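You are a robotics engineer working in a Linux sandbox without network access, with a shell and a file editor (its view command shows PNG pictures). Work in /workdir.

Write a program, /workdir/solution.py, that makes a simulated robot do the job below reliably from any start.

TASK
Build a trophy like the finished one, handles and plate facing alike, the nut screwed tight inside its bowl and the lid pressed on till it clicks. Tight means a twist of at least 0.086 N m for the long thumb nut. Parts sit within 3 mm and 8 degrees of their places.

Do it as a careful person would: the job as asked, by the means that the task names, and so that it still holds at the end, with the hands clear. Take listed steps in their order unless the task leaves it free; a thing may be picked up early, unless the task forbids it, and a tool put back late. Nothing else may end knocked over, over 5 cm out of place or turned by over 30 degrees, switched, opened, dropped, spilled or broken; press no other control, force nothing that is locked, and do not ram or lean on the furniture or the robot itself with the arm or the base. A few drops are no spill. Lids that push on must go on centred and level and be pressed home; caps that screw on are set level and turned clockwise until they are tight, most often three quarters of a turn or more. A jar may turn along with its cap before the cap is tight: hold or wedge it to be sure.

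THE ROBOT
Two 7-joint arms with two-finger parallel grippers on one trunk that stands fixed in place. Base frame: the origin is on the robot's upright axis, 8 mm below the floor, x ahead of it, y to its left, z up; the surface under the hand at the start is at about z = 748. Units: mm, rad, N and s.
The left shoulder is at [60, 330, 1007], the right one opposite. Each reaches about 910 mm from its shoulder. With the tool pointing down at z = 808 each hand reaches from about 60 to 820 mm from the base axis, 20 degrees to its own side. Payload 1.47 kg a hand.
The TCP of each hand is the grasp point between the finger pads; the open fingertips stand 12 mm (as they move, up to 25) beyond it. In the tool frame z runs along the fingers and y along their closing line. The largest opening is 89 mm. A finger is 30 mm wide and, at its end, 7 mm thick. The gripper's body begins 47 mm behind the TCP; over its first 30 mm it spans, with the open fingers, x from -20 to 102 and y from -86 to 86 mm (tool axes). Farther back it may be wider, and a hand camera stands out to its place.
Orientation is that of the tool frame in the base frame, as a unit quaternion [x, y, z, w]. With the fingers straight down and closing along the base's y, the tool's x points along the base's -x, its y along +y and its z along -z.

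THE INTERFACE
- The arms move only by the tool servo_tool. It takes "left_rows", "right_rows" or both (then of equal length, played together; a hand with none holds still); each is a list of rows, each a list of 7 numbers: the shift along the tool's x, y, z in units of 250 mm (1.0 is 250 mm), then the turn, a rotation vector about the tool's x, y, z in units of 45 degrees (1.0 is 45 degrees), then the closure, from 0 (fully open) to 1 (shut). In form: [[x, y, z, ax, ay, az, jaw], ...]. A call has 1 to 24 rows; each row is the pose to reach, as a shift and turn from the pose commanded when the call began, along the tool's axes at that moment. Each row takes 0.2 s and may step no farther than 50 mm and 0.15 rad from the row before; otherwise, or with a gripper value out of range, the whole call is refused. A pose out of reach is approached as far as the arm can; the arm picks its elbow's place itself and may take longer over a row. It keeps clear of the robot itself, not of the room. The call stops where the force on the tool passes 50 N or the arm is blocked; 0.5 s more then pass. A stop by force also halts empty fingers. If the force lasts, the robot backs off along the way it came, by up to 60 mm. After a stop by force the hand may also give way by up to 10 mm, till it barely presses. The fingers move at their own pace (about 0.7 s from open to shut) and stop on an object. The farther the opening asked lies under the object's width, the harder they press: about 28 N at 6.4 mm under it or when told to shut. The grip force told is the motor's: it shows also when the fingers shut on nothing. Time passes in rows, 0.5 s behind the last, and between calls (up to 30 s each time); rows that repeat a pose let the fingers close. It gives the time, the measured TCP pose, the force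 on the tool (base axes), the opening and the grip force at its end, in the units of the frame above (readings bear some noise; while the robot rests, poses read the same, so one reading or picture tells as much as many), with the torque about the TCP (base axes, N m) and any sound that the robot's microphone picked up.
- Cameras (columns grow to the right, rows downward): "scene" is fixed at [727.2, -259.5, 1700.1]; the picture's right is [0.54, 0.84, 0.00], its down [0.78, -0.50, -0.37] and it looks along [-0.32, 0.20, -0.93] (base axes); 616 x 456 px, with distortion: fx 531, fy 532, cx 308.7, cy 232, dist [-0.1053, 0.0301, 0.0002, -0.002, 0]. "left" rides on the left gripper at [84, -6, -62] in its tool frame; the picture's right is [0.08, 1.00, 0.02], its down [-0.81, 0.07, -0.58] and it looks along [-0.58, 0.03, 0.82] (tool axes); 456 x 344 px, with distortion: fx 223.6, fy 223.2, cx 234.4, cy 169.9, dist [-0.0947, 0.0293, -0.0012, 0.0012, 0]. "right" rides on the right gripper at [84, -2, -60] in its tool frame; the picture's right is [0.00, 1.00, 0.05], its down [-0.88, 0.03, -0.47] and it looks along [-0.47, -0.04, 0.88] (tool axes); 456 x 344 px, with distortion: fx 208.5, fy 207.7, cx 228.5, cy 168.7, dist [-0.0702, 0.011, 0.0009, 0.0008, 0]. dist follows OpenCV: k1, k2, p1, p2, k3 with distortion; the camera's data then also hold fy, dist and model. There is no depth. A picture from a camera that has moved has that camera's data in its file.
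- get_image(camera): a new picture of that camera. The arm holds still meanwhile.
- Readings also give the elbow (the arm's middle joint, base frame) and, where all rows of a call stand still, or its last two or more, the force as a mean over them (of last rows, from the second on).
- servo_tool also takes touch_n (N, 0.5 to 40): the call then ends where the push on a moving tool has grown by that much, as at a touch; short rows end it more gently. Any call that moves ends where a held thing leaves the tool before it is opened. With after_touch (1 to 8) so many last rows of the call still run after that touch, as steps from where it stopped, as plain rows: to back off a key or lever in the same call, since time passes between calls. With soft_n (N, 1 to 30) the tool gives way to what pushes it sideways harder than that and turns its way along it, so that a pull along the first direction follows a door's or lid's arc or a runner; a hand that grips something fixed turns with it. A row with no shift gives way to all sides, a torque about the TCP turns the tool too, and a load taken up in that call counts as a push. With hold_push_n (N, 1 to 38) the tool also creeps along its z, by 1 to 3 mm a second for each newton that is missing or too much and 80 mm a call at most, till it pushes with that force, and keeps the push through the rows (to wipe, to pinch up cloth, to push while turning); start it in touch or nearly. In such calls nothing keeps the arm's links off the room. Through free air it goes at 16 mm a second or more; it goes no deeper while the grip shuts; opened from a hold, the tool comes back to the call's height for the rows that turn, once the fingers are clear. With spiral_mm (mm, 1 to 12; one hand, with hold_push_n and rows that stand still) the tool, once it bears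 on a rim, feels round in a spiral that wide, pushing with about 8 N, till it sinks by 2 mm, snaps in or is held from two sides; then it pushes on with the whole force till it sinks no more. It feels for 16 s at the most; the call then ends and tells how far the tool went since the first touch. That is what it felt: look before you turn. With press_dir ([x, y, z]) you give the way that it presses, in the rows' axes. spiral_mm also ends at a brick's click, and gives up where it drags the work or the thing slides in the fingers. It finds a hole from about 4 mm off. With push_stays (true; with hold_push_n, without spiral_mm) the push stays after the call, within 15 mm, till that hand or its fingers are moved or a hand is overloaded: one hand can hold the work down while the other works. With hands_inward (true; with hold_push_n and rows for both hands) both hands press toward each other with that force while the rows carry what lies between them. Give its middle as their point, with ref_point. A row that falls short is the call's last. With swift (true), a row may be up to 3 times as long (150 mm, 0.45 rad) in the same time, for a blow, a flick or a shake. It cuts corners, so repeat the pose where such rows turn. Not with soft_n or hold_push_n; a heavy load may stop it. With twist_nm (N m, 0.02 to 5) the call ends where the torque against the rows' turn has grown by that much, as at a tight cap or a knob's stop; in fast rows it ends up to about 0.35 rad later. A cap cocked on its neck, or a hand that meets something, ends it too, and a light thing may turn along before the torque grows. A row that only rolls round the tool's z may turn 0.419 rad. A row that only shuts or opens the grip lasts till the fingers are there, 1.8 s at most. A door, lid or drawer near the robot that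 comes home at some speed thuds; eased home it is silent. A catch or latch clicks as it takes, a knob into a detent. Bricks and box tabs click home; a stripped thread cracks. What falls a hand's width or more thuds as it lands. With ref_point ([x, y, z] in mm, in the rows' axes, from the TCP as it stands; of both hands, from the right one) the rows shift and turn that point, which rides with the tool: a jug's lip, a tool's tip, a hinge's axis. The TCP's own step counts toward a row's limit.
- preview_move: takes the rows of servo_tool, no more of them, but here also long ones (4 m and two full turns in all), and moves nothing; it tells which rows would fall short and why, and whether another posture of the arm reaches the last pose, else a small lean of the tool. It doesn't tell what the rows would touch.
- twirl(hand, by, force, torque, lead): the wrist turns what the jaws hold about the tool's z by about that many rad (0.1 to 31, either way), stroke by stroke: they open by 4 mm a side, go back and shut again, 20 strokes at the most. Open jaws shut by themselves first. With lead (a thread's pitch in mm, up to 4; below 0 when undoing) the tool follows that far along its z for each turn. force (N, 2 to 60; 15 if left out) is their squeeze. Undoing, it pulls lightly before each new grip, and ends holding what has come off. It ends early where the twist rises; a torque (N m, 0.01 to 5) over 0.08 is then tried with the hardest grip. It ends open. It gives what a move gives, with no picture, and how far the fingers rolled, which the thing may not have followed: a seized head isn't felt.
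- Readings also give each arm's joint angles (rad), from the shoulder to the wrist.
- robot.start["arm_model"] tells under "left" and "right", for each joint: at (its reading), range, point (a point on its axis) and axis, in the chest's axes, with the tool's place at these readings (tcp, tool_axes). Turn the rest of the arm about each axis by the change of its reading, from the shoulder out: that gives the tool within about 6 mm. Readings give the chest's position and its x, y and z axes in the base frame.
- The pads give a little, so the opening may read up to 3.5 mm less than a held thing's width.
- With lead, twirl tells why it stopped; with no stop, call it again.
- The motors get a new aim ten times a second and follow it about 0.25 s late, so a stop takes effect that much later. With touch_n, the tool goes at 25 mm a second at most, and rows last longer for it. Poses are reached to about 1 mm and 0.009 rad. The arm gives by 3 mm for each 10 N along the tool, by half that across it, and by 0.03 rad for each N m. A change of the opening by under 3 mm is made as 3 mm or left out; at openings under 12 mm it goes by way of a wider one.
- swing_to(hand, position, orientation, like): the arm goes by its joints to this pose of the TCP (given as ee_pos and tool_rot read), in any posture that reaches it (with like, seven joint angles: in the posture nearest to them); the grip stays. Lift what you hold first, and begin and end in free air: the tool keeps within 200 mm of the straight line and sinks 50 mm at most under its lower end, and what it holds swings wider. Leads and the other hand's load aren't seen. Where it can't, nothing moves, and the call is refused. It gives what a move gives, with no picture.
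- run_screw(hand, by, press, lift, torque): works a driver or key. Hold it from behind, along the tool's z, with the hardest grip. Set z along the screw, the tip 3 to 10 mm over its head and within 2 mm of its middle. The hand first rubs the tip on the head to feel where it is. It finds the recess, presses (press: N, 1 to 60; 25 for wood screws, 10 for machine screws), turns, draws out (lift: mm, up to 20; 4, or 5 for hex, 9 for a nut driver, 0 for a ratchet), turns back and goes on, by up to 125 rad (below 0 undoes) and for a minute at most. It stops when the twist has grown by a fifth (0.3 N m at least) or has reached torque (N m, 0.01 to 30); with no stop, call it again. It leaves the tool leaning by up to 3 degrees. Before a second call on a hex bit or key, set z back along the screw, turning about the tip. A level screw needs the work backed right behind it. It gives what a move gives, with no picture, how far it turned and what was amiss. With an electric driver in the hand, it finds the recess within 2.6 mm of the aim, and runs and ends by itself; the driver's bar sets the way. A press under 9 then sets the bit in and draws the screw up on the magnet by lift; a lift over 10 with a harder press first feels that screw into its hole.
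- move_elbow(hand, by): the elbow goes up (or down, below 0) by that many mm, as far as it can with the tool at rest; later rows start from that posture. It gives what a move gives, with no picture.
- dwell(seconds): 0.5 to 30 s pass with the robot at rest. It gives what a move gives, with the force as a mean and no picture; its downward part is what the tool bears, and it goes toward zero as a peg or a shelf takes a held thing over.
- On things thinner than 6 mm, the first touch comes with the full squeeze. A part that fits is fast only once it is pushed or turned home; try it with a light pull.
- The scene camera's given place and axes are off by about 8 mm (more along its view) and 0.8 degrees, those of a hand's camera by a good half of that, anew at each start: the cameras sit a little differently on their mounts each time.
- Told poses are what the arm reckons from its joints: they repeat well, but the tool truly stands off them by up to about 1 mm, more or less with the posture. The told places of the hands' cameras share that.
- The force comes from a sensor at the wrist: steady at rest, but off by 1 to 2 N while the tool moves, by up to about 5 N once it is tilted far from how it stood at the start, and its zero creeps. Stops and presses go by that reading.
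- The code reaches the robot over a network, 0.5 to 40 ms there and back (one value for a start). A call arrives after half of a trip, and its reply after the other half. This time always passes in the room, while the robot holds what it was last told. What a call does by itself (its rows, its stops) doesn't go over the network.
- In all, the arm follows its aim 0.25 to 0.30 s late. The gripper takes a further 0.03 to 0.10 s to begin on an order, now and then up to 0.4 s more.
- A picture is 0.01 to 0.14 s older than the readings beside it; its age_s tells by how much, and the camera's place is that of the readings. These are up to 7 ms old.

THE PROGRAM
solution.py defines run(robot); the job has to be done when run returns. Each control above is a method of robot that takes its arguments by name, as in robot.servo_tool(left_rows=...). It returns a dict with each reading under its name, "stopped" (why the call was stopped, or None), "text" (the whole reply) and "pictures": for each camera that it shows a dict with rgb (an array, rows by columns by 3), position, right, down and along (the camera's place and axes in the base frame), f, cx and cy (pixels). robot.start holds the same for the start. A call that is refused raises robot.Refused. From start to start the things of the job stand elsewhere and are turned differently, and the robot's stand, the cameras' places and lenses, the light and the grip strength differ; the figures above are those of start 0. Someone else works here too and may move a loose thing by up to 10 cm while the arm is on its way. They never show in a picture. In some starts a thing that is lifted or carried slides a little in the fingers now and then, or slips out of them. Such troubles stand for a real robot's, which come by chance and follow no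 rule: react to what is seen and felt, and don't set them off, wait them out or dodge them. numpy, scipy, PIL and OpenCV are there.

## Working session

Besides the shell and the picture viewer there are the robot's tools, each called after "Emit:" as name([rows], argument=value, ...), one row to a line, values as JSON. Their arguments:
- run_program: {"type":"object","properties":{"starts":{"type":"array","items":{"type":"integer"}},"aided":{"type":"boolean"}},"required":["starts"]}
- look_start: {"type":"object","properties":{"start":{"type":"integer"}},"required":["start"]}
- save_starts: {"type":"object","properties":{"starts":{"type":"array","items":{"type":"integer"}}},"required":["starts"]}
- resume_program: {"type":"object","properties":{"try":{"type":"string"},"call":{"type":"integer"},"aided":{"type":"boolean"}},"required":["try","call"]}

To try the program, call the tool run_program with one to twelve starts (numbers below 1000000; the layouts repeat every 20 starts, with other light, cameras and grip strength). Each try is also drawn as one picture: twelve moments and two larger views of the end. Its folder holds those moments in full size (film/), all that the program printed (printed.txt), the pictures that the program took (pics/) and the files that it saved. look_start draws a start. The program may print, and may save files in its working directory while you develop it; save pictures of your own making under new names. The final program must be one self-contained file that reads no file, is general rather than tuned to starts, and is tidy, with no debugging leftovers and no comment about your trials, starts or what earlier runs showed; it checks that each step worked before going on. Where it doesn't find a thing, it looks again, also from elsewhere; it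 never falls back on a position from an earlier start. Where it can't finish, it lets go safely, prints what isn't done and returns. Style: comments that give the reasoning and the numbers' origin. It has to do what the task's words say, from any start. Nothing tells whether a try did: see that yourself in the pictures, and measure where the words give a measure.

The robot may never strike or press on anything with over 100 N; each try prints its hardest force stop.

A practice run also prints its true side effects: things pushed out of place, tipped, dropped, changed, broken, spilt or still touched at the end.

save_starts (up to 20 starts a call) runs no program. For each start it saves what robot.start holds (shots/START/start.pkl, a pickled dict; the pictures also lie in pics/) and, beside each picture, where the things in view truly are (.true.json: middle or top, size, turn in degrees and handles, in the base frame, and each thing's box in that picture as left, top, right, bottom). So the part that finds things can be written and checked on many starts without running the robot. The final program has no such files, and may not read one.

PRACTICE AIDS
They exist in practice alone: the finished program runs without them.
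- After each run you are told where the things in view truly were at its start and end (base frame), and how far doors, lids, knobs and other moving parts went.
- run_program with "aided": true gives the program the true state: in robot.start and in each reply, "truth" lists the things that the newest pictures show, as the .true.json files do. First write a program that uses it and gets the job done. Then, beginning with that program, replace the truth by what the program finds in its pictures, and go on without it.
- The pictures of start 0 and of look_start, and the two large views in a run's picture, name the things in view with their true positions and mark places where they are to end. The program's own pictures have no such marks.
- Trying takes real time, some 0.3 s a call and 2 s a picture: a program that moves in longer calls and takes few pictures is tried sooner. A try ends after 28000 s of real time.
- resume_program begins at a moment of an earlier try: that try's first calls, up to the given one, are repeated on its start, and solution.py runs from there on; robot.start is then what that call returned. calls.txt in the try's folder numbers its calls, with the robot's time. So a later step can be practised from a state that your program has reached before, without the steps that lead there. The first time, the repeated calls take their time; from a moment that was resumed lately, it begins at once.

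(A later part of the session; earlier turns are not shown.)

View /workdir/runs/043_start405/film.png

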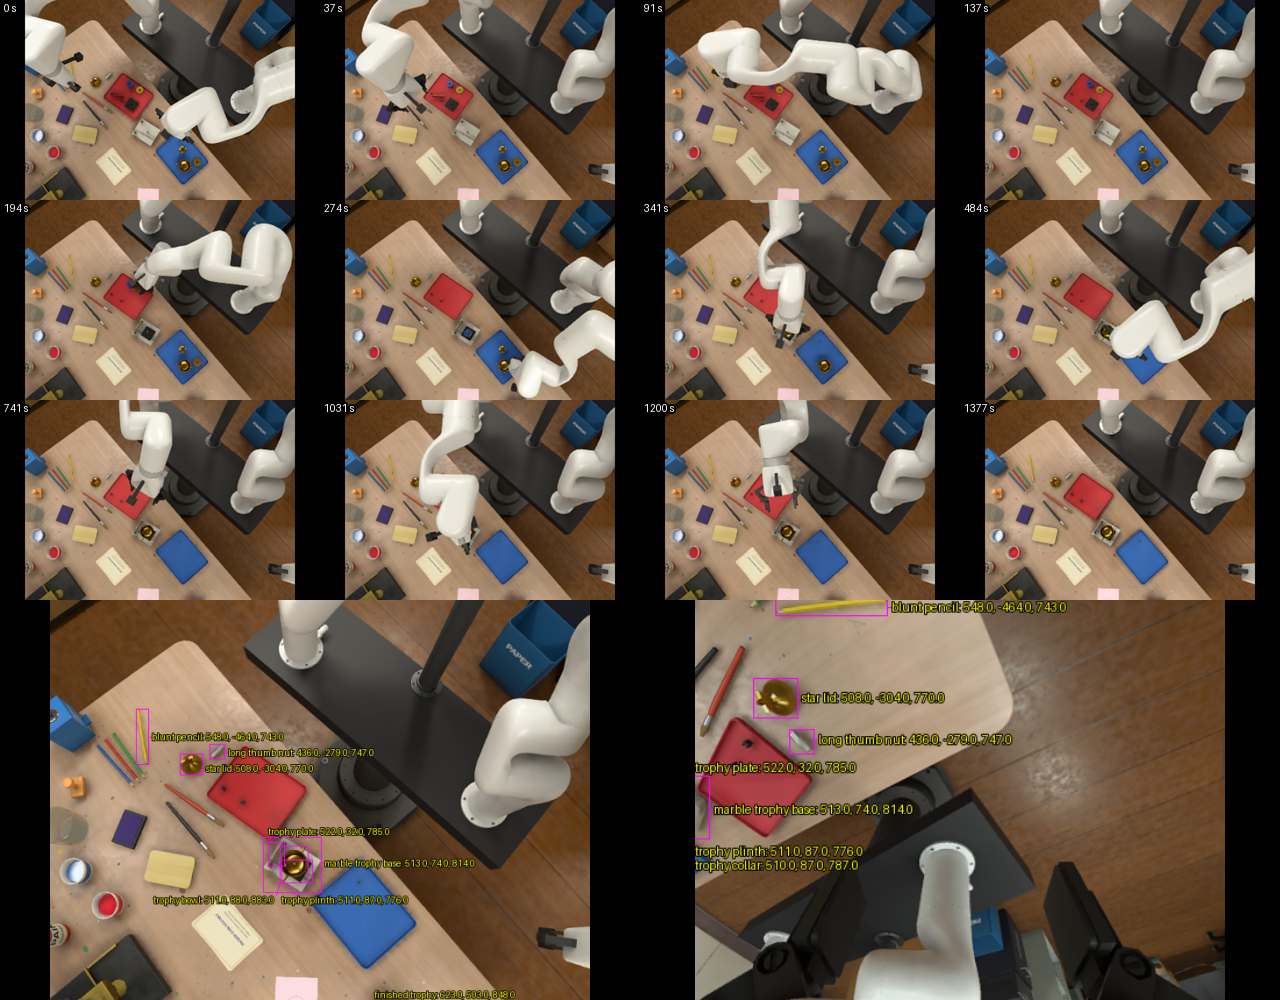

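```bash
cd /workdir; sed -n 160,480p solution.py
```

```text
    return [slab([corner(k - 1), corner(k), corner(k + 1), (0, height)], thickness)
            for k in range(0, 10, 2)]


# Sizes are measured in rectified close-ups. A part's origin is the middle of its foot.
TRAY_FLOOR = 4.0
BASE_TOP = 30.0
ROD = np.array([0.0, 14.0, 0.0])        # the rod's axis on the base
ROD_TOP = 148.7
SLOT = np.array([0.0, -43.0, BASE_TOP])  # where the plate stands, its lettering toward -y
HOLDER = np.array([45, 42, TRAY_FLOOR])  # the red tray has the same two posts for it
POST_HEIGHT = 16.0
HOLE = 3.7

POSTS = mirrored([box((26, 36), (-4.8, 4.8), (0, POST_HEIGHT))])
HANDLE = [slab(outline, 3.2) for outline in (
    [(26, 12), (25, 15), (42, 18), (41, 21)],
    [(42, 18), (41, 21), (44.6, 21), (44.6, 32), (41, 32)],
    [(44.6, 32), (41, 32), (41, 35), (29, 33), (29, 30)])]
TRAY_CORNER = np.array([(x, y, z) for z in (1, 13.5) for x, y in (
    (100.2, 73), (103.2, 73), (101, 81), (93, 83.2), (93, 80.2))])
RIMS = (mirrored([box((100.2, 103.2), (-73, 73), (1, 13.5))])
        + mirrored([box((-93, 93), (80.2, 83.2), (1, 13.5))] + mirrored([TRAY_CORNER]), Y))
SHAPES = {
    "blue tray": Shape(RIMS, spacing=8, shortest_edge=50),
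    "red tray": Shape([*RIMS, *(HOLDER + POSTS)], spacing=8, shortest_edge=50),
    "base": Shape([box((-45, 45), (-55, 55), (0, BASE_TOP)),
                   ROD + revolved([(2.6, BASE_TOP), (2.6, 132)], 12),
                   ROD + revolved([(3, 132), (3, ROD_TOP)], 12), *(SLOT + POSTS)], spacing=3.5),
    "holder": Shape(POSTS),
    "plate": Shape([box((-30.5, 30.5), (-1.5, 1.5), (0, 32))]),
    "plinth": Shape([box((-26.5, 26.5), (-26.5, 26.5), (0, 14))], [(HOLE, 14, 1), (HOLE, 0, -1)]),
    "collar": Shape([revolved([(20.4, 0), (21, 4), (20.1, 8)])], [(HOLE, 8, 1), (HOLE, 0, -1)]),
    "column": Shape([revolved([(15.6, 0), (15.6, 42)])], [(HOLE, 42, 1), (HOLE, 0, -1)]),
    "stem": Shape([revolved([(16.7, 0), (16.2, 2), (7, 9.5)]),
                   revolved([(6.5, 9), (10.3, 14.5), (7.5, 19)], 16),
                   revolved([(7.5, 18.5), (12.1, 24)])], [(HOLE, 24, 1), (HOLE, 0, -1)]),
    "bowl": Shape([revolved([(11, 0), (17, 5), (23, 12), (27, 21), (29, 36)])]
                  + mirrored(HANDLE), [(26.5, 36, 1), (HOLE, 0, -1)]),
    "nut": Shape([revolved([(8, 0), (8, 40)], 20)], spacing=2),
    "lid": Shape([revolved([(23, 0), (29, 6), (25.5, 12), (18.5, 20), (8, 28)])]
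                 + star(17.5, 8.7, 43, 7)),
}

# The finished trophy from the bottom up, with the height of each part's foot. The nut
# bears on the bowl's 11 mm floor, and the lid's 5 mm spigot goes down inside the bowl.
STACK = [("plinth", 30), ("collar", 44), ("column", 52), ("collar", 94), ("stem", 102),
         ("bowl", 126), ("nut", 137), ("lid", 156.5)]
PLACES = [("plate", pose(SLOT))] + [(name, pose(ROD + height * Z)) for name, height in STACK]
# The finished trophy is known by its round parts, and kept clear of however it is turned.
SHAPES["finished trophy"] = Shape([piece + height * Z for name, height in STACK[1:] if name != "nut"
                                   for piece in SHAPES[name].pieces if len(piece) > 16], spacing=4)
SHAPES["keep-out"] = Shape([revolved([(83, 0), (83, 30), (66, 62)]),
                            revolved([(46, 0), (46, 165), (18, 220)])])

# A lying nut's flanks mirror the table. What shows is the band within 45 degrees of its top.
NUT_GLEAM = Shape([revolved([(5.8, 0.3), (5.8, 39.7)], 16) - 2.3 * X], spacing=2)

# The turn about its own z after which a thing has the same outline; the rest are round.
PERIOD = {"base": 2 * np.pi, "plinth": np.pi / 2,
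          **dict.fromkeys(("red tray", "blue tray", "holder", "plate", "bowl", "lid"), np.pi)}
# How things lie when they don't stand upright, as degrees about their x, y and z in turn. 61 is
# against a peg. The lid rolls until a second point of its star bears, or rests on the star's edge.
FALLEN = {"nut": [90 * Y], "column": [90 * Y], "stem": [104 * Y, 180 * Y],
          "plate": [90 * X, 61 * X], "lid": [114 * X, (114, 0, 18), (114, 0, -18), (106, 0, 90)]}


def tipped(angles):
    return pose(axes=Rotation.from_euler("XYZ", angles, degrees=True).as_matrix())


def grounded(shape, lean):
    """A shape's pose when it is turned like lean and rests with its middle over the origin."""
    leaning = pose(axes=lean[:3, :3]) @ pose(-shape.middle)
    return pose(-moved(leaning, shape.corners)[:, 2].min() * Z) @ leaning


def resting_poses(name, fallen=False):
    """The ways that a thing can rest at the origin, with their ends about 4 mm apart."""
    poses = []
    for lean in [0 * X] + (FALLEN.get(name, []) if fallen else []):
        rest = grounded(SHAPES[name], tipped(lean))
        period = 2 * np.pi if 0 < norm(lean) < 180 else PERIOD.get(name, 0)
        count = 1 + int(period * norm(moved(rest, SHAPES[name].corners)[:, :2], axis=1).max() / 4)
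        poses += [turn(k * period / count * Z) @ rest for k in range(count)]
    return poses


OPEN = 89.0
PALM = box((-25, 25), (-45, 45), (-77, -47))


def fingertip(width):
    """How far the tips stand beyond the TCP: they swing on 55 mm links, 12 mm when open."""
    return np.sqrt(55 ** 2 - (width / 2 - 9) ** 2) - 30.0


def finger_pieces(width):
    """Both fingers from the tips back, and the links that they swing on."""
    y, z = width / 2, fingertip(width)
    return mirrored([
        box((-15, 15), (y, y + 7), (z - 24, z)),
        box((-15, 15), (y, y + 11), (z - 40, z - 24)),
        np.vstack([box((-14, 14), (y + 3, y + 18), (z - 38,)),
                   box((-14, 14), (y + 3, y + 38), (z - 58, z - 68))]),
        np.vstack([box((-18, 18), (y + 3, y + 38), (z - 60,)), box((-18, 18), (12, 46), (-91,))]),
    ], Y)


class OpenFingers:
    """The silhouette of the open fingers as the hand's own camera sees it."""

    @staticmethod
    def outline(_eye):
        corners = OPEN / 2 * Y + [(-15, 0.4, -24), (-15, 0.4, 11), (11, 0.4, 11), (14, 2.5, 11),
                                  (14, 8.2, 11), (14, 8.2, -4), (14, 9.2, -6), (14, 9.2, -28)]
        ends = np.array(mirrored([np.vstack([
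            np.linspace(a, b, round(norm(b - a)), endpoint=False)
            for a, b in zip(corners, corners[1:])])], Y))
        return np.vstack(ends[:, 1:] + ends[:, :-1]) / 2, np.vstack(np.diff(ends, axis=1))


class Thing:
    """A shape at a pose in the base frame. After a fit, share is how much of its outline
    lies on edges; support is the same, with no credit for lines that all run one way."""

    def __init__(self, name, at, shape=None):
        self.name, self.shape, self.pose = name, shape or SHAPES[name], at
        self.share = self.support = 0.0

    def half_turn(self, axis):
        """Half a turn about one of its own axes through its middle."""
        return pose(self.shape.middle) @ turn(np.pi * axis) @ pose(-self.shape.middle)

    @property
    def looks(self):
        return NUT_GLEAM if self.name == "nut" and self.pose[2, 0] < -0.9 else self.shape

    @property
    def upright(self):
        return self.pose[2, 2] > 0.9

    @property
    def middle(self):
        return moved(self.pose, self.shape.middle)

    @property
    def corners(self):
        return moved(self.pose, self.shape.corners)

    def distance(self, points):
        return self.shape.distance(moved(inv(self.pose), points))


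# ---------------------------------------------------------------------- pictures

class View:
    """One picture. A hand's camera sits at the tool's pose times the arm's mount."""

    def __init__(self, picture, arm, width):
        self.arm, self.width = arm, width
        self.tool = told_pose(picture) @ inv(arm.told_mount)
        # cx and cy count from the picture's corner, OpenCV from the first pixel's middle.
        lens = np.array([[picture["f"], 0, picture["cx"] - 0.5],
                         [0, picture.get("fy", picture["f"]), picture["cy"] - 0.5], [0, 0, 1]])
        # Undoing the distortion spreads the picture, so it gets a margin of 20 pixels.
        self.lens = lens + np.outer((20, 20, 0), Z)
        rows, columns = picture["rgb"].shape[:2]
        u, v = cv2.initUndistortRectifyMap(lens, np.array(picture.get("dist", [0.0] * 5)), None,
                                           self.lens, (columns + 40, rows + 40), cv2.CV_32F)
        self.rgb = cv2.remap(picture["rgb"], u, v, cv2.INTER_CUBIC, None, cv2.BORDER_REPLICATE)
        # Slopes of the logarithm don't depend on exposure; the offset tames dark grain.
        level = np.log(self.rgb.astype(np.float32) + np.float32(0.3 * self.rgb.mean()))
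        level = cv2.GaussianBlur(level, (0, 0), 0.6)
        self.slopes = [cv2.Sobel(level, -1, dx, 1 - dx, scale=1 / 8) for dx in (1, 0)]
        self.framed = (u > 2) & (u < columns - 3) & (v > 2) & (v < rows - 3)
        self.framed[[0, -1]] = self.framed[:, [0, -1]] = False
        hand = finger_pieces(width) + [PALM]
        self.open = self.framed & ~self.silhouette(hand, self.tool, 3)     # shows the room

    @property
    def camera(self):
        return self.tool @ self.arm.mount

    @property
    def matrix(self):
        return self.lens @ inv(self.camera)[:3]

    def project(self, points):
        rays = moved(self.matrix, points)
        return rays[..., :2] / np.maximum(rays[..., 2:], 1.0)

    def silhouette(self, pieces, at, grown=0):
        mask = np.zeros(self.rgb.shape[:2], np.uint8)
        for piece in pieces:
            pixels = np.clip(self.project(moved(at, piece)), -3000, 3000)
            cv2.fillConvexPoly(mask, cv2.convexHull(np.int32(pixels * 8 + 0.5)), 1, shift=3)
        kernel = cv2.getStructuringElement(cv2.MORPH_ELLIPSE, (2 * abs(grown) + 1,) * 2)
        return (cv2.dilate if grown > 0 else cv2.erode)(mask, kernel) > 0

    def outline(self, shape, at, others=(), mask=None):
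        """What shows of a shape's outline: its points, their pixels, the normals in the
        picture, the pixels along those per mm of shift, and each stretch's length."""
        eye = self.camera[:3, 3]
        points, stretch = shape.outline(moved(inv(at), eye))
        points, stretch = moved(at, points), stretch @ at[:3, :3].T
        across = unit(np.cross(stretch, points - eye))
        pixels, ahead, aside = self.project(np.array([points, points + stretch, points + across]))
        normals = unit((ahead - pixels)[:, ::-1] * (1, -1))
        gain = across * ((aside - pixels) * normals).sum(1, keepdims=True)
        lengths = norm(ahead - pixels, axis=1)
        seen = lookup(self.open if mask is None else mask, pixels) & (lengths > 0.2)
        for other in others:
            if seen.any() and self.may_hide(other, points[seen]):
                back = inv(other.pose)
                seen[seen] = ~other.shape.hides(moved(back, points[seen]), moved(back, eye))
        return points[seen], pixels[seen], normals[seen], gain[seen], lengths[seen]

    def may_hide(self, thing, points):
        eye = self.camera[:3, 3]
        passing = norm(np.cross(unit(points - eye), thing.middle - eye), axis=1)
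        return passing.min() < thing.shape.radius

    def nearest_edges(self, pixels, normals, reach):
        """Along each normal: the offset of the likeliest edge, and its clarity (0 to 1)."""
        steps = np.arange(-reach - 0.5, reach + 0.6, 0.5)
        lines = np.float32(pixels[:, None] + steps[:, None] * normals[:, None])
        dx, dy = (cv2.remap(slope, lines, None, cv2.INTER_CUBIC) for slope in self.slopes)
        nx, ny = normals.T[:, :, None, None]
        across, along = norm(dx * nx + dy * ny, axis=2), norm(dx * ny - dy * nx, axis=2)
        before, here, after = across[:, :-2], across[:, 1:-1], across[:, 2:]
        clear = clarity(here, along[:, 1:-1]) * (here >= before) * (here > after)
        merit = clear * here ** 0.3 * np.exp(-(steps[1:-1] / reach) ** 2 * 1.5)
        best = np.arange(len(pixels)), merit.argmax(1)
        bend = np.minimum((before + after - 2 * here)[best], -1e-6)
        between = np.clip((before - after)[best] / (4 * bend), -0.25, 0.25)
        return steps[1:-1][best[1]] + between, clear[best]

    def edge_maps(self):
        """For 8 directions of the normal: the clarity of edges nearby, from 0 to 100."""
        maps = []
        for angle in np.arange(8) * np.pi / 8:
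            across, along = (norm(self.slopes[0] * np.float32(np.cos(a))
                                  + self.slopes[1] * np.float32(np.sin(a)), axis=2)
                             for a in (angle, angle + np.pi / 2))
            maps.append(cv2.GaussianBlur(100 * clarity(across, along), (0, 0), 0.7))
        return np.uint8(maps)

    def uncovered(self, things):
        """Where the picture shows the room, but none of these things."""
        pieces = [moved(thing.pose, piece) for thing in things for piece in thing.shape.pieces]
        return self.open & ~self.silhouette(pieces, pose(), 2)

    def scan(self, shape, at, shifts, weights):
        """For each shift of a shape: the tallies of outline on an edge and in view."""
        points, _, normals, gain, lengths = self.outline(shape, at, mask=np.ones((1, 1), bool))
        ends = np.cumsum(lengths)
        picked = np.searchsorted(ends, (np.arange(48) + 0.5) / 48 * ends[-1])
        directions = np.rint(heading(normals[picked].T) * 8 / np.pi).astype(np.int32) % 8
        rays = (np.float32(moved(self.matrix, points[picked]).T)[:, :, None]
                + np.float32(self.matrix[:, :3] @ shifts.T)[:, None])
        rows, columns = weights.shape
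        u, v = (np.int32(np.clip(ray / np.maximum(rays[2], 1) + 0.5, 0, size - 1))
                for ray, size in zip(rays, (columns, rows)))
        pixels = v * columns + u
        seen = np.float32(weights.take(pixels))
        clear = self.edge_maps.take(pixels + directions[:, None] * weights.size) * seen / 100
        return tally_terms(gain[picked]) * np.float32(ends[-1] / 48) @ np.float32([clear, seen > 0])


def told_pose(picture):
    axes = np.array([picture["right"], picture["down"], picture["along"]]).T
    return pose(picture["position"], Rotation.from_matrix(axes).as_matrix())


def lookup(image, pixels):
    """The image at the pixels, or at its border for those beyond it."""
    limit = image.shape[1] - 1, image.shape[0] - 1
    index = np.clip(pixels + 0.5, 0, limit).astype(int)
    return image[index[..., 1], index[..., 0]]


def clarity(across, along):
    """0 for grain and for edges over 27 degrees off the expected way, up to 1 for clear ones."""
    strength = np.maximum(across - 2 * along, 0) ** 2
    return strength / (strength + 0.02 ** 2)


def tally_terms(gain):
    """A tally sums an outline's length, and the same by the way that it faces."""
    doubled = 2 * heading(gain.T)
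    return np.float32([np.ones(len(gain)), np.cos(doubled), np.sin(doubled)])


def worth(tally):
    """The length of an outline that faces all ways. Parallel lines alone are worth nothing,
    since every pencil and table edge has them."""
    return np.sqrt(np.maximum(tally[0] ** 2 - tally[1] ** 2 - tally[2] ** 2, 0))


# How far a fit may expect a pose to be off: shifts (mm), then turns (rad), in base axes.
RESTING = (20, 20, 0.01, 1e-4, 1e-4, 0.5)
UPRIGHT = (20, 20, 5, 1e-4, 1e-4, 0.5)
PROPPED = (20, 20, 10, 0.3, 0.3, 0.5)
SEATED = (1, 1, 0.01, 1e-4, 1e-4, 0.1)
KNOWN = (0.15, 0.15, 0.01, 1e-4, 1e-4, 0.003)
HELD = (3, 0.1, 0.1, 1e-4, 0.003, 0.01)        # with y along the jaws' closing line


def evidence(view, shape, at, reach, others=(), mask=None):
    """Weighted equations for the shift of a shape's outline points, and the tallies of
    outline (pixels) that lies on an edge and that shows at all."""
    points, pixels, normals, gain, lengths = view.outline(shape, at, others, mask)
    if len(points) < 5:
        return np.zeros((0, 3)), np.zeros((0, 3)), np.zeros(0), np.zeros((2, 3))
    zoom = max(1, np.median(norm(gain, axis=1)) / 1.7)   # close up, the shapes' own errors show
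    offsets, clear = view.nearest_edges(pixels, normals, round(reach * zoom))
    weights = np.sqrt(lengths * clear / (1 + (offsets / (0.3 * reach * zoom)) ** 2)) / zoom
    matched = lengths * clear / (1 + (offsets / (1.2 * zoom)) ** 4)
    tallies = [matched, lengths] @ tally_terms(gain).T
```

```bash
cd /workdir; sed -n 480,860p solution.py
```

```text
    tallies = [matched, lengths] @ tally_terms(gain).T
    return points, gain * weights[:, None], offsets * weights, tallies


def twist_terms(points, gain, frame):
    """The equations' terms for a shift and a turn along the axes of a frame."""
    return np.hstack([gain @ frame[:3, :3], np.cross(points - frame[:3, 3], gain) @ frame[:3, :3]])


def nudged(at, frame, step):
    return frame @ pose(step[:3]) @ turn(step[3:]) @ inv(frame) @ at


def fit(thing, views, give=RESTING, reaches=(4, 3, 2, 2), others=(), axes=np.eye(3)):
    """Moves a thing until its outline lies on the pictures' edges; returns it."""
    stiffness, total = 1 / np.square(give), np.zeros(6)
    for reach in reaches:
        frame = pose(thing.middle, axes)
        points, gain, offsets, tallies = zip(*(
            evidence(view, thing.looks, thing.pose, reach, others) for view in views))
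        terms = twist_terms(np.vstack(points), np.vstack(gain), frame)
        step = np.linalg.solve(terms.T @ terms + np.diag(stiffness),
                               terms.T @ np.concatenate(offsets) - stiffness * total)
        if thing.name not in PERIOD:                 # a round thing's spin doesn't show
            axis = thing.pose[:3, 2] @ axes
            step[3:] -= axis * (axis @ step[3:])
        thing.pose, total = nudged(thing.pose, frame, step), total + step
        matched, shown = sum(tallies)
        thing.share = matched[0] / (shown[0] + 10)   # a few pixels alone prove nothing
        thing.support = worth(matched) / (worth(shown) + 10)
    return thing


def fit_turned(name, at, views, give, others):
    """The fit of an upright thing at a place, however it may be turned there. The gleam on
    a thin handle gives false fits to both sides, so neighbouring turns vote together."""
    turns = [at @ turn(angle * Z) for angle in np.arange(0, PERIOD.get(name, 0.01), rad(1.5))]
    supports = [fit(Thing(name, turned), views, give, (2,), others).support for turned in turns]
    best = gaussian_filter1d(supports, 2, mode="wrap").argmax()
    return fit(Thing(name, turns[best]), views, give, (3, 2, 2), others)


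def seeing(views, point, count):
    """The nearest views that show a point."""
    showing = [view for view in views if lookup(view.open, view.project(point))]
    return sorted(showing, key=lambda view: norm(view.camera[:3, 3] - point))[:count]


def colours(view, points):
    """The logarithm of the colour at points, relative to the table's wood; NaN if hidden."""
    pixels = view.project(points)
    colour = np.log(lookup(view.rgb, pixels) + 8.0) - view.arm.wood
    return np.where(lookup(view.open, pixels)[..., None], colour, np.nan)


def lightness(view, points):
    return np.nan_to_num(colours(view, points)).mean(-1)


def typical(samples):
    """The median of what isn't NaN; NaN where nothing was seen."""
    return np.ma.median(np.ma.masked_invalid(samples), 0).filled(np.nan)


# The least and the most blueness (blue over green) and lightness, as colours() counts
# them, with room to spare for glare.
TINTS = {"plinth": ((-0.15, -3), (0.7, 0.1)), "column": ((0.4, -2), (2.5, 0.5)),
         "nut": ((-0.05, -0.45), (0.7, 1.5)),
         **dict.fromkeys(("plate", "collar", "stem", "bowl", "lid"), ((-3, -3), (0.0, 1.5)))}


def likeness(thing, views):
    """The support of the outline, lessened where the colour inside it is wrong."""
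    inside = (thing.corners + thing.middle) / 2
    _, green, blue = np.nan_to_num(typical(np.vstack([colours(view, inside) for view in views])))
    tint = np.array([blue - green, green])
    return thing.support / (1 + 4 * norm(tint - np.clip(tint, *TINTS.get(thing.name, (-3, 3)))))


def search(name, views, spots, rests, others=(), give=RESTING, shape=None):
    """The 25 likeliest poses of a thing that rests on one of the spots, the best first."""
    # Edges where other things stand count half: they may well be theirs.
    weights = {view: np.float32(0.5) * view.open * (1 + np.uint8(view.uncovered(others)))
               for view in views}
    scores, ways = np.zeros(len(spots)), np.zeros(len(spots), int)
    tiles = (spots - spots.min(0, initial=1e4))[:, :2] // 160 @ (1000, 1)
    for tile in np.unique(tiles):                 # an outline hardly changes within a tile
        members = np.flatnonzero(tiles == tile)
        centre = spots[members].mean(0)
        nearest = seeing(views, centre, 12)
        for way, rest in enumerate(rests if nearest else ()):
            thing = Thing(name, pose(centre) @ rest, shape)
            matched, shown = map(worth, sum(
                view.scan(thing.looks, thing.pose, spots[members] - centre, weights[view])
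                for view in nearest))
            score = matched / (shown + 0.2 * shown.max() + 20)
            better = score > scores[members]
            scores[members[better]], ways[members[better]] = score[better], way
    found = []
    while len(found) < 25 and scores.any():
        best = scores.argmax()
        scores[norm((spots - spots[best])[:, :2], axis=1) < 7] = 0
        thing = Thing(name, pose(spots[best]) @ rests[ways[best]], shape)
        nearest = seeing(views, spots[best], 8)
        if nearest:
            thing.support = likeness(fit(thing, nearest, give, others=others), nearest)
            thing.support *= min(len(nearest), 3) / min(len(views), 3)   # one view may deceive
            found.append(thing)
    return sorted(found, key=lambda thing: -thing.support)


# --------------------------------------------------------------------- the bench

NOMINAL_TABLE = 745.0      # the robot stands up to about 15 mm higher or lower than this
SEEN = 0.4                 # real things get a support of 0.45 to 0.9, look-alikes up to 0.4
DISTINCT = ["bowl", "lid", "plinth", "column", "collar", "stem", "plate", "nut"]
SHARP = ["bowl", "plinth", "column", "collar"]     # their edges are fit to calibrate by


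class Setback(Exception):
    """A step didn't work out."""


def grid(step, height):
    """Points all over the part of the table that the arms can reach."""
    return np.stack(np.broadcast_arrays(np.arange(200, 850, step)[:, None],
                                        np.arange(-750, 750, step), height), -1).astype(float)


def aim_camera(view):
    """Corrects a camera's told place roughly, by where it sees its own open fingers."""
    steps = np.arange(-16.0, 17)
    shifts = box(steps, steps, 2 * steps)          # the error is largest along the view
    matched, shown = view.scan(OpenFingers, view.tool, shifts @ view.camera[:3, :3].T,
                               view.framed)[:, 0]
    view.arm.mount = view.arm.mount @ pose(-shifts[(matched / (shown + 100)).argmax()])


def calibrate(fingers, views, things):
    """Fits both cameras' mounts, the things' places and their common height all at once:
    the fingers fix where a camera sits, and views from all sides fix where it looks.
    Returns by how much the things, and so the table, rose."""
    arms = [view.arm for view in fingers]
    give = np.array(([5] * 3 + [0.006] * 3) * 2 + [10] + [10, 10, 0.2] * len(things))
    total = np.zeros(len(give))
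    for reach in (6, 4, 3, 2, 2):
        normal, pull = np.diag(give ** -2), -total * give ** -2
        sights = [(view, None) for view in fingers] + [
            (view, k) for k, thing in enumerate(things) for view in seeing(views, thing.middle, 12)]
        for view, k in sights:
            columns = [6 * arms.index(view.arm) + axis for axis in range(6)]
            if k is None:
                points, gain, offsets, _ = evidence(view, OpenFingers, view.tool, reach,
                                                    mask=view.framed)
                terms, weight = -twist_terms(points, gain, view.camera), 10
            else:
                points, gain, offsets, _ = evidence(view, things[k].shape, things[k].pose, reach)
                own = twist_terms(points, gain, pose(things[k].middle))[:, (2, 0, 1, 5)]
                terms, weight = np.hstack([-twist_terms(points, gain, view.camera), own]), 1
                columns += [12, 13 + 3 * k, 14 + 3 * k, 15 + 3 * k]
            normal[np.ix_(columns, columns)] += weight * terms.T @ terms
            pull[columns] += weight * terms.T @ offsets
        step = np.linalg.solve(normal, pull)
        total += step
        for arm, change in zip(arms, step[:12].reshape(2, 6)):
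            arm.mount = nudged(arm.mount, arm.mount, change)
        for thing, (x, y, yaw) in zip(things, step[13:].reshape(-1, 3)):
            thing.pose = nudged(thing.pose, pose(thing.middle), (x, y, step[12], 0, 0, yaw))
    return total[12]


def bore(views, at):
    """How much the foot of a nut that lies at this pose varies from left to right: over 0.13
    for the dark bore, under 0.08 for the closed end. It is where the nut's gleam stops."""
    view = min(views, key=lambda view: view.camera[:3, 3] @ at[:3, 2])
    rows = moved(at, box((0,), np.arange(-4.0, 5), np.arange(-5, 5, 0.25))).reshape(9, -1, 3)
    gleam = lightness(view, rows + 8 * Z).mean(0)
    foot = rows[:, gaussian_filter1d(gleam, 5, order=1, mode="nearest").argmax()]
    return lightness(view, foot + np.arange(-2, 4.1, 0.5)[:, None, None] * Z).std(1).max()


def lettering(views, at):
    """How well the front of a plate at this pose shows a short line over a long one: about
    0.75 if it does, 0.35 upside down, and 0.2 for the smooth back. Unseen, it gets 0.55."""
    x, z = np.meshgrid(np.arange(-25, 25.1, 0.5), np.arange(4, 30.1, 0.5))
    inked = (abs(x) < 12) & (abs(z - 21) < 3) | (abs(x) < 19) & (abs(z - 12.5) < 3)
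    faces = [lightness(view, moved(at, np.dstack([x, 0 * x - 1.5, z])))
             for view in views if moved(inv(at), view.camera[:3, 3])[1] < -20]
    pattern, *faces = (cv2.GaussianBlur(image, (0, 0), 2) - cv2.GaussianBlur(image, (0, 0), 12)
                       for image in np.float32([~inked] + faces))     # without grain and shading
    return max((cv2.matchTemplate(face, pattern[6:-6, 6:-6], cv2.TM_CCOEFF_NORMED).max()
                for face in faces), default=0.55)


class Bench:
    """The table and the things on it, as the pictures show them."""

    def __init__(self, fingers, views):
        self.table, self.trays, self.parts, self.base = NOMINAL_TABLE, [], [], None
        for view in fingers:
            aim_camera(view)
            spots = grid(12, self.table)[20:45].reshape(-1, 3)       # mostly bare wood
            view.arm.wood = view.arm.wood + typical(np.vstack([
                colours(other, spots) for other in views if other.arm is view.arm]))
        self.find_trays(views, np.arange(-21.0, 22, 3))
        self.table = np.mean([tray.pose[2, 3] for tray in self.trays])
        self.table += calibrate(fingers, views, self.settle(self.trays))
        models = search("finished trophy", views, grid(3, self.table).reshape(-1, 3), [pose()])
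        self.keep_out = [Thing("keep-out", it.pose) for it in models[:1] if it.support > 0.35]
        self.take_stock(views, [name for name, _ in PLACES])
        sharp = [part for part in self.parts if part.name in SHARP]
        self.table += calibrate(fingers, views, [self.base] + sharp)
        for thing in self.settle(self.trays + self.parts):
            fit(thing, seeing(views, thing.middle, 8))

    def others(self, without=None):
        return [thing for thing in self.trays + self.keep_out + [self.base] + self.parts
                if thing is not without]

    def named(self, name):
        return [part for part in self.parts if part.name == name]

    def forget(self, name):
        """Without the base, nothing else is trusted either."""
        self.parts = [part for part in self.parts if name not in (part.name, "base")]

    def find_trays(self, views, heights):
        """The reddest and the bluest patch give the trays, and their rims the exact places."""
        spots, steps = grid(4, self.table), np.arange(-21.0, 22, 3)
        mosaic = np.nan_to_num(typical([colours(view, spots) for view in views]))
        trays = []
        for name, hue in (("red tray", (1, -1, 0)), ("blue tray", (-1, 0, 1))):
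            tint = mosaic @ hue - cv2.blur(mosaic @ hue, (30, 30)).max() / 2
            patches = cv2.connectedComponents(np.uint8(tint > 0))[1]
            patch = spots[patches == np.bincount(patches.ravel(), tint.ravel()).argmax()]
            middle = (*cv2.minAreaRect(np.float32(patch[:, :2]))[0], self.table)
            trays += search(name, views, middle + box(steps, steps, heights),
                            resting_poses(name), give=UPRIGHT if heights.any() else RESTING)[:1]
        if all(tray.support < SEEN for tray in trays):
            raise Setback("the trays can't be found")
        self.trays, red = trays, trays[0]
        red.pose = max(red.pose, red.pose @ turn(np.pi * Z), key=lambda at: fit(
            Thing("holder", at @ pose(HOLDER)), seeing(views, red.middle, 8), SEATED).support)

    def floor(self, points):
        """The points, moved up or down onto the table, a tray's floor or the base."""
        points = points * (X + Y) + self.table * Z
        levels = [(tray, (103, 83), TRAY_FLOOR) for tray in self.trays]
        if self.base:
            levels.append((self.base, (45, 55), BASE_TOP))
        for thing, half_size, height in levels:
            inside = (abs(moved(inv(thing.pose), points))[..., :2] < half_size).all(-1)
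            points[inside, 2] = self.table + height
        return points

    def settle(self, things):
        for thing in things:
            if thing in self.trays:
                thing.pose[2, 3] = self.table
            else:
                thing.pose[2, 3] += self.floor(thing.middle)[2] - thing.corners[:, 2].min()
        return things

    def take_stock(self, views, names, fell_at=None):
        """Finds the base and the named parts, of which the first is likeliest to have fallen."""
        spots = self.floor(grid(3, self.table).reshape(-1, 3))
        spots = spots[np.min([norm(spots - tray.middle, axis=1) for tray in self.trays], 0) < 350]
        for thing in self.keep_out:
            spots = spots[thing.distance(spots + Z) > 0]
        if not self.base or fit(self.base, seeing(views, self.base.middle, 8)).support < SEEN:
            found = search("base", views, spots * (X + Y) + self.table * Z, resting_poses("base"),
                           self.trays + self.keep_out, shape=self.base and self.base.shape)
            if not found or found[0].support < 0.35:
                raise Setback("the base can't be found")
            self.base = self.base or found[0]
            self.base.pose = found[0].pose
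        self.parts, self.felt = [], []             # felt: where fingers met something unseen
        for name in sorted(names, key=DISTINCT.index):
            find = functools.partial(self.find_part, name, views, self.floor(spots))
            self.parts += (name != names[0] and find(None)) or find(fell_at)

    def find_part(self, name, views, spots, fell_at):
        """A list of the one best match or of none. The trays get a search of their own, so
        that the table's many look-alikes don't crowd out a faint part."""
        others, usual, found = self.others(), resting_poses(name, name == "nut"), []
        in_trays = spots[:, 2] > self.table
        searches = [(spots[in_trays], usual, RESTING, 0), (spots[~in_trays], usual, RESTING, 0)]
        if fell_at is not None:
            # Where it fell it may be half hidden, lean on a peg or a rim (5 mm up), or lie on
            # top of one (13). That freedom alone gains 0.1, as do plain shapes on printed cards.
            fallen = resting_poses(name, True)
            near = spots[norm((spots - fell_at)[:, :2], axis=1) < 80]
            searches += [(spots, fallen, RESTING, 0.1 * (name in ("plate", "column"))),
                         (near, fallen, RESTING, 0),
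                         *((near + rise * Z, fallen, PROPPED, 0.1) for rise in (5, 13))]
        for places, rests, give, handicap in searches:
            for part in search(name, views, places, rests, others, give):
                part.support -= handicap
                found.append(part)
        found = [part for part in found if part.support > SEEN
                 and all(other.distance(part.middle[None]) > 0 for other in others)]
        if not found:
            return []
        part = max(found, key=lambda part: part.support)
        if part.upright:                           # the search makes little of handles and star
            part = fit_turned(name, part.pose, seeing(views, part.middle, 8), RESTING, others)
        return [part]

    def map_surface(self, views):
        """Edges that no known thing explains are clutter; smooth wood is room to put things."""
        spots = self.floor(grid(2.5, self.table))
        samples = []
        for view in views:
            pixels = view.project(spots + 5 * Z)
            rough = lookup(norm(np.dstack(view.slopes), axis=2), pixels)
            seen = lookup(view.uncovered(self.others()), pixels)
            sample = np.dstack([rough, colours(view, spots)])
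            samples.append(np.where(seen[..., None], sample, np.nan))
        rough, red, green, blue = np.nan_to_num(typical(samples), nan=-9).transpose(2, 0, 1)
        cluttered = cv2.medianBlur(np.uint8(rough > 0.06), 3) > 0
        self.clutter = spots[cluttered] + 14 * Z              # as high as the trays' pegs
        bare = (rough < 0.05) & (abs(green) < 0.35) & (abs(red - blue) < 0.2)
        room = 2.5 * cv2.distanceTransform(cv2.medianBlur(np.uint8(bare), 5), cv2.DIST_L2, 5)
        self.bare = np.dstack([spots, room])[::4, ::4].reshape(-1, 4)

    def obstacles(self, without=None):
        return np.vstack([moved(thing.pose, thing.shape.skin) for thing in self.others(without)]
                         + self.felt)


# ---------------------------------------------------------------------- the arms

# A swing may sink by 50 mm, and still has to pass over a 218 mm trophy.
CRUISE = NOMINAL_TABLE + 305
LIGHT = 3.5                # a touch: just over the wrist sensor's error of 2 N on the move
FIRM = 12.0                # the slot, and the rod in a tilted part, bind with up to 10 N


def tool_pose(position, yaw, tilt=0.0):
    """Fingers down and the camera toward yaw; a tilt above 0 then raises the camera."""
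    return pose(position) @ turn(yaw * Z) @ turn(np.pi * X) @ turn(tilt * Y)


def raised(at, height):
    return pose(height * Z) @ at


def backed(at, distance=140):
    return at @ pose(-distance * Z)


def between(start, end, step):
    """Poses on the way from start to end, no more than step mm and 0.12 rad apart."""
    change = inv(start) @ end
    shift, twist = change[:3, 3], turn_of(change)
    count = 1 + int(max(norm(shift) / step, norm(twist) / 0.12))
    return [start @ pose(shift * k / count) @ turn(twist * k / count) for k in range(1, count + 1)]


# Behind the fingers, as the other hand's camera shows it: the gripper's body, its cable
# plug, the camera, its strut and the wrist.
HAND = [np.vstack([box((-27, 27), (-46, 46), (-47,)), box((-38, 38), (-54, 54), (-160,))]),
        box((-62, -30), (-25, 25), (-128, -86)),
        slab([(69, -64), (102, -47), (128, -95), (90, -115)], 52),
        box((30, 115), (-22, 22), (-132, -100)),
        revolved([(55, -300), (55, -160)], 8)]


@functools.cache
def hand_shape(opening, width, lift):
    """The space that the hand sweeps as it closes to a width and as it is lifted."""
    fingers = map(np.vstack, zip(finger_pieces(opening), finger_pieces(width)))
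    return Shape([np.vstack([piece, piece + lift]) for piece in [*fingers, *HAND]])


def room(at, points, opening=OPEN, width=OPEN):
    """The gap between the points and a hand that comes straight down to this pose."""
    shape = hand_shape(opening, width, tuple(np.round(50 * at[2, :3]) * 5))
    points = moved(inv(at), points)
    near = ((points > shape.corners.min(0) - 30) & (points < shape.corners.max(0) + 30)).all(1)
    return shape.distance(points[near]).min(initial=30)
```

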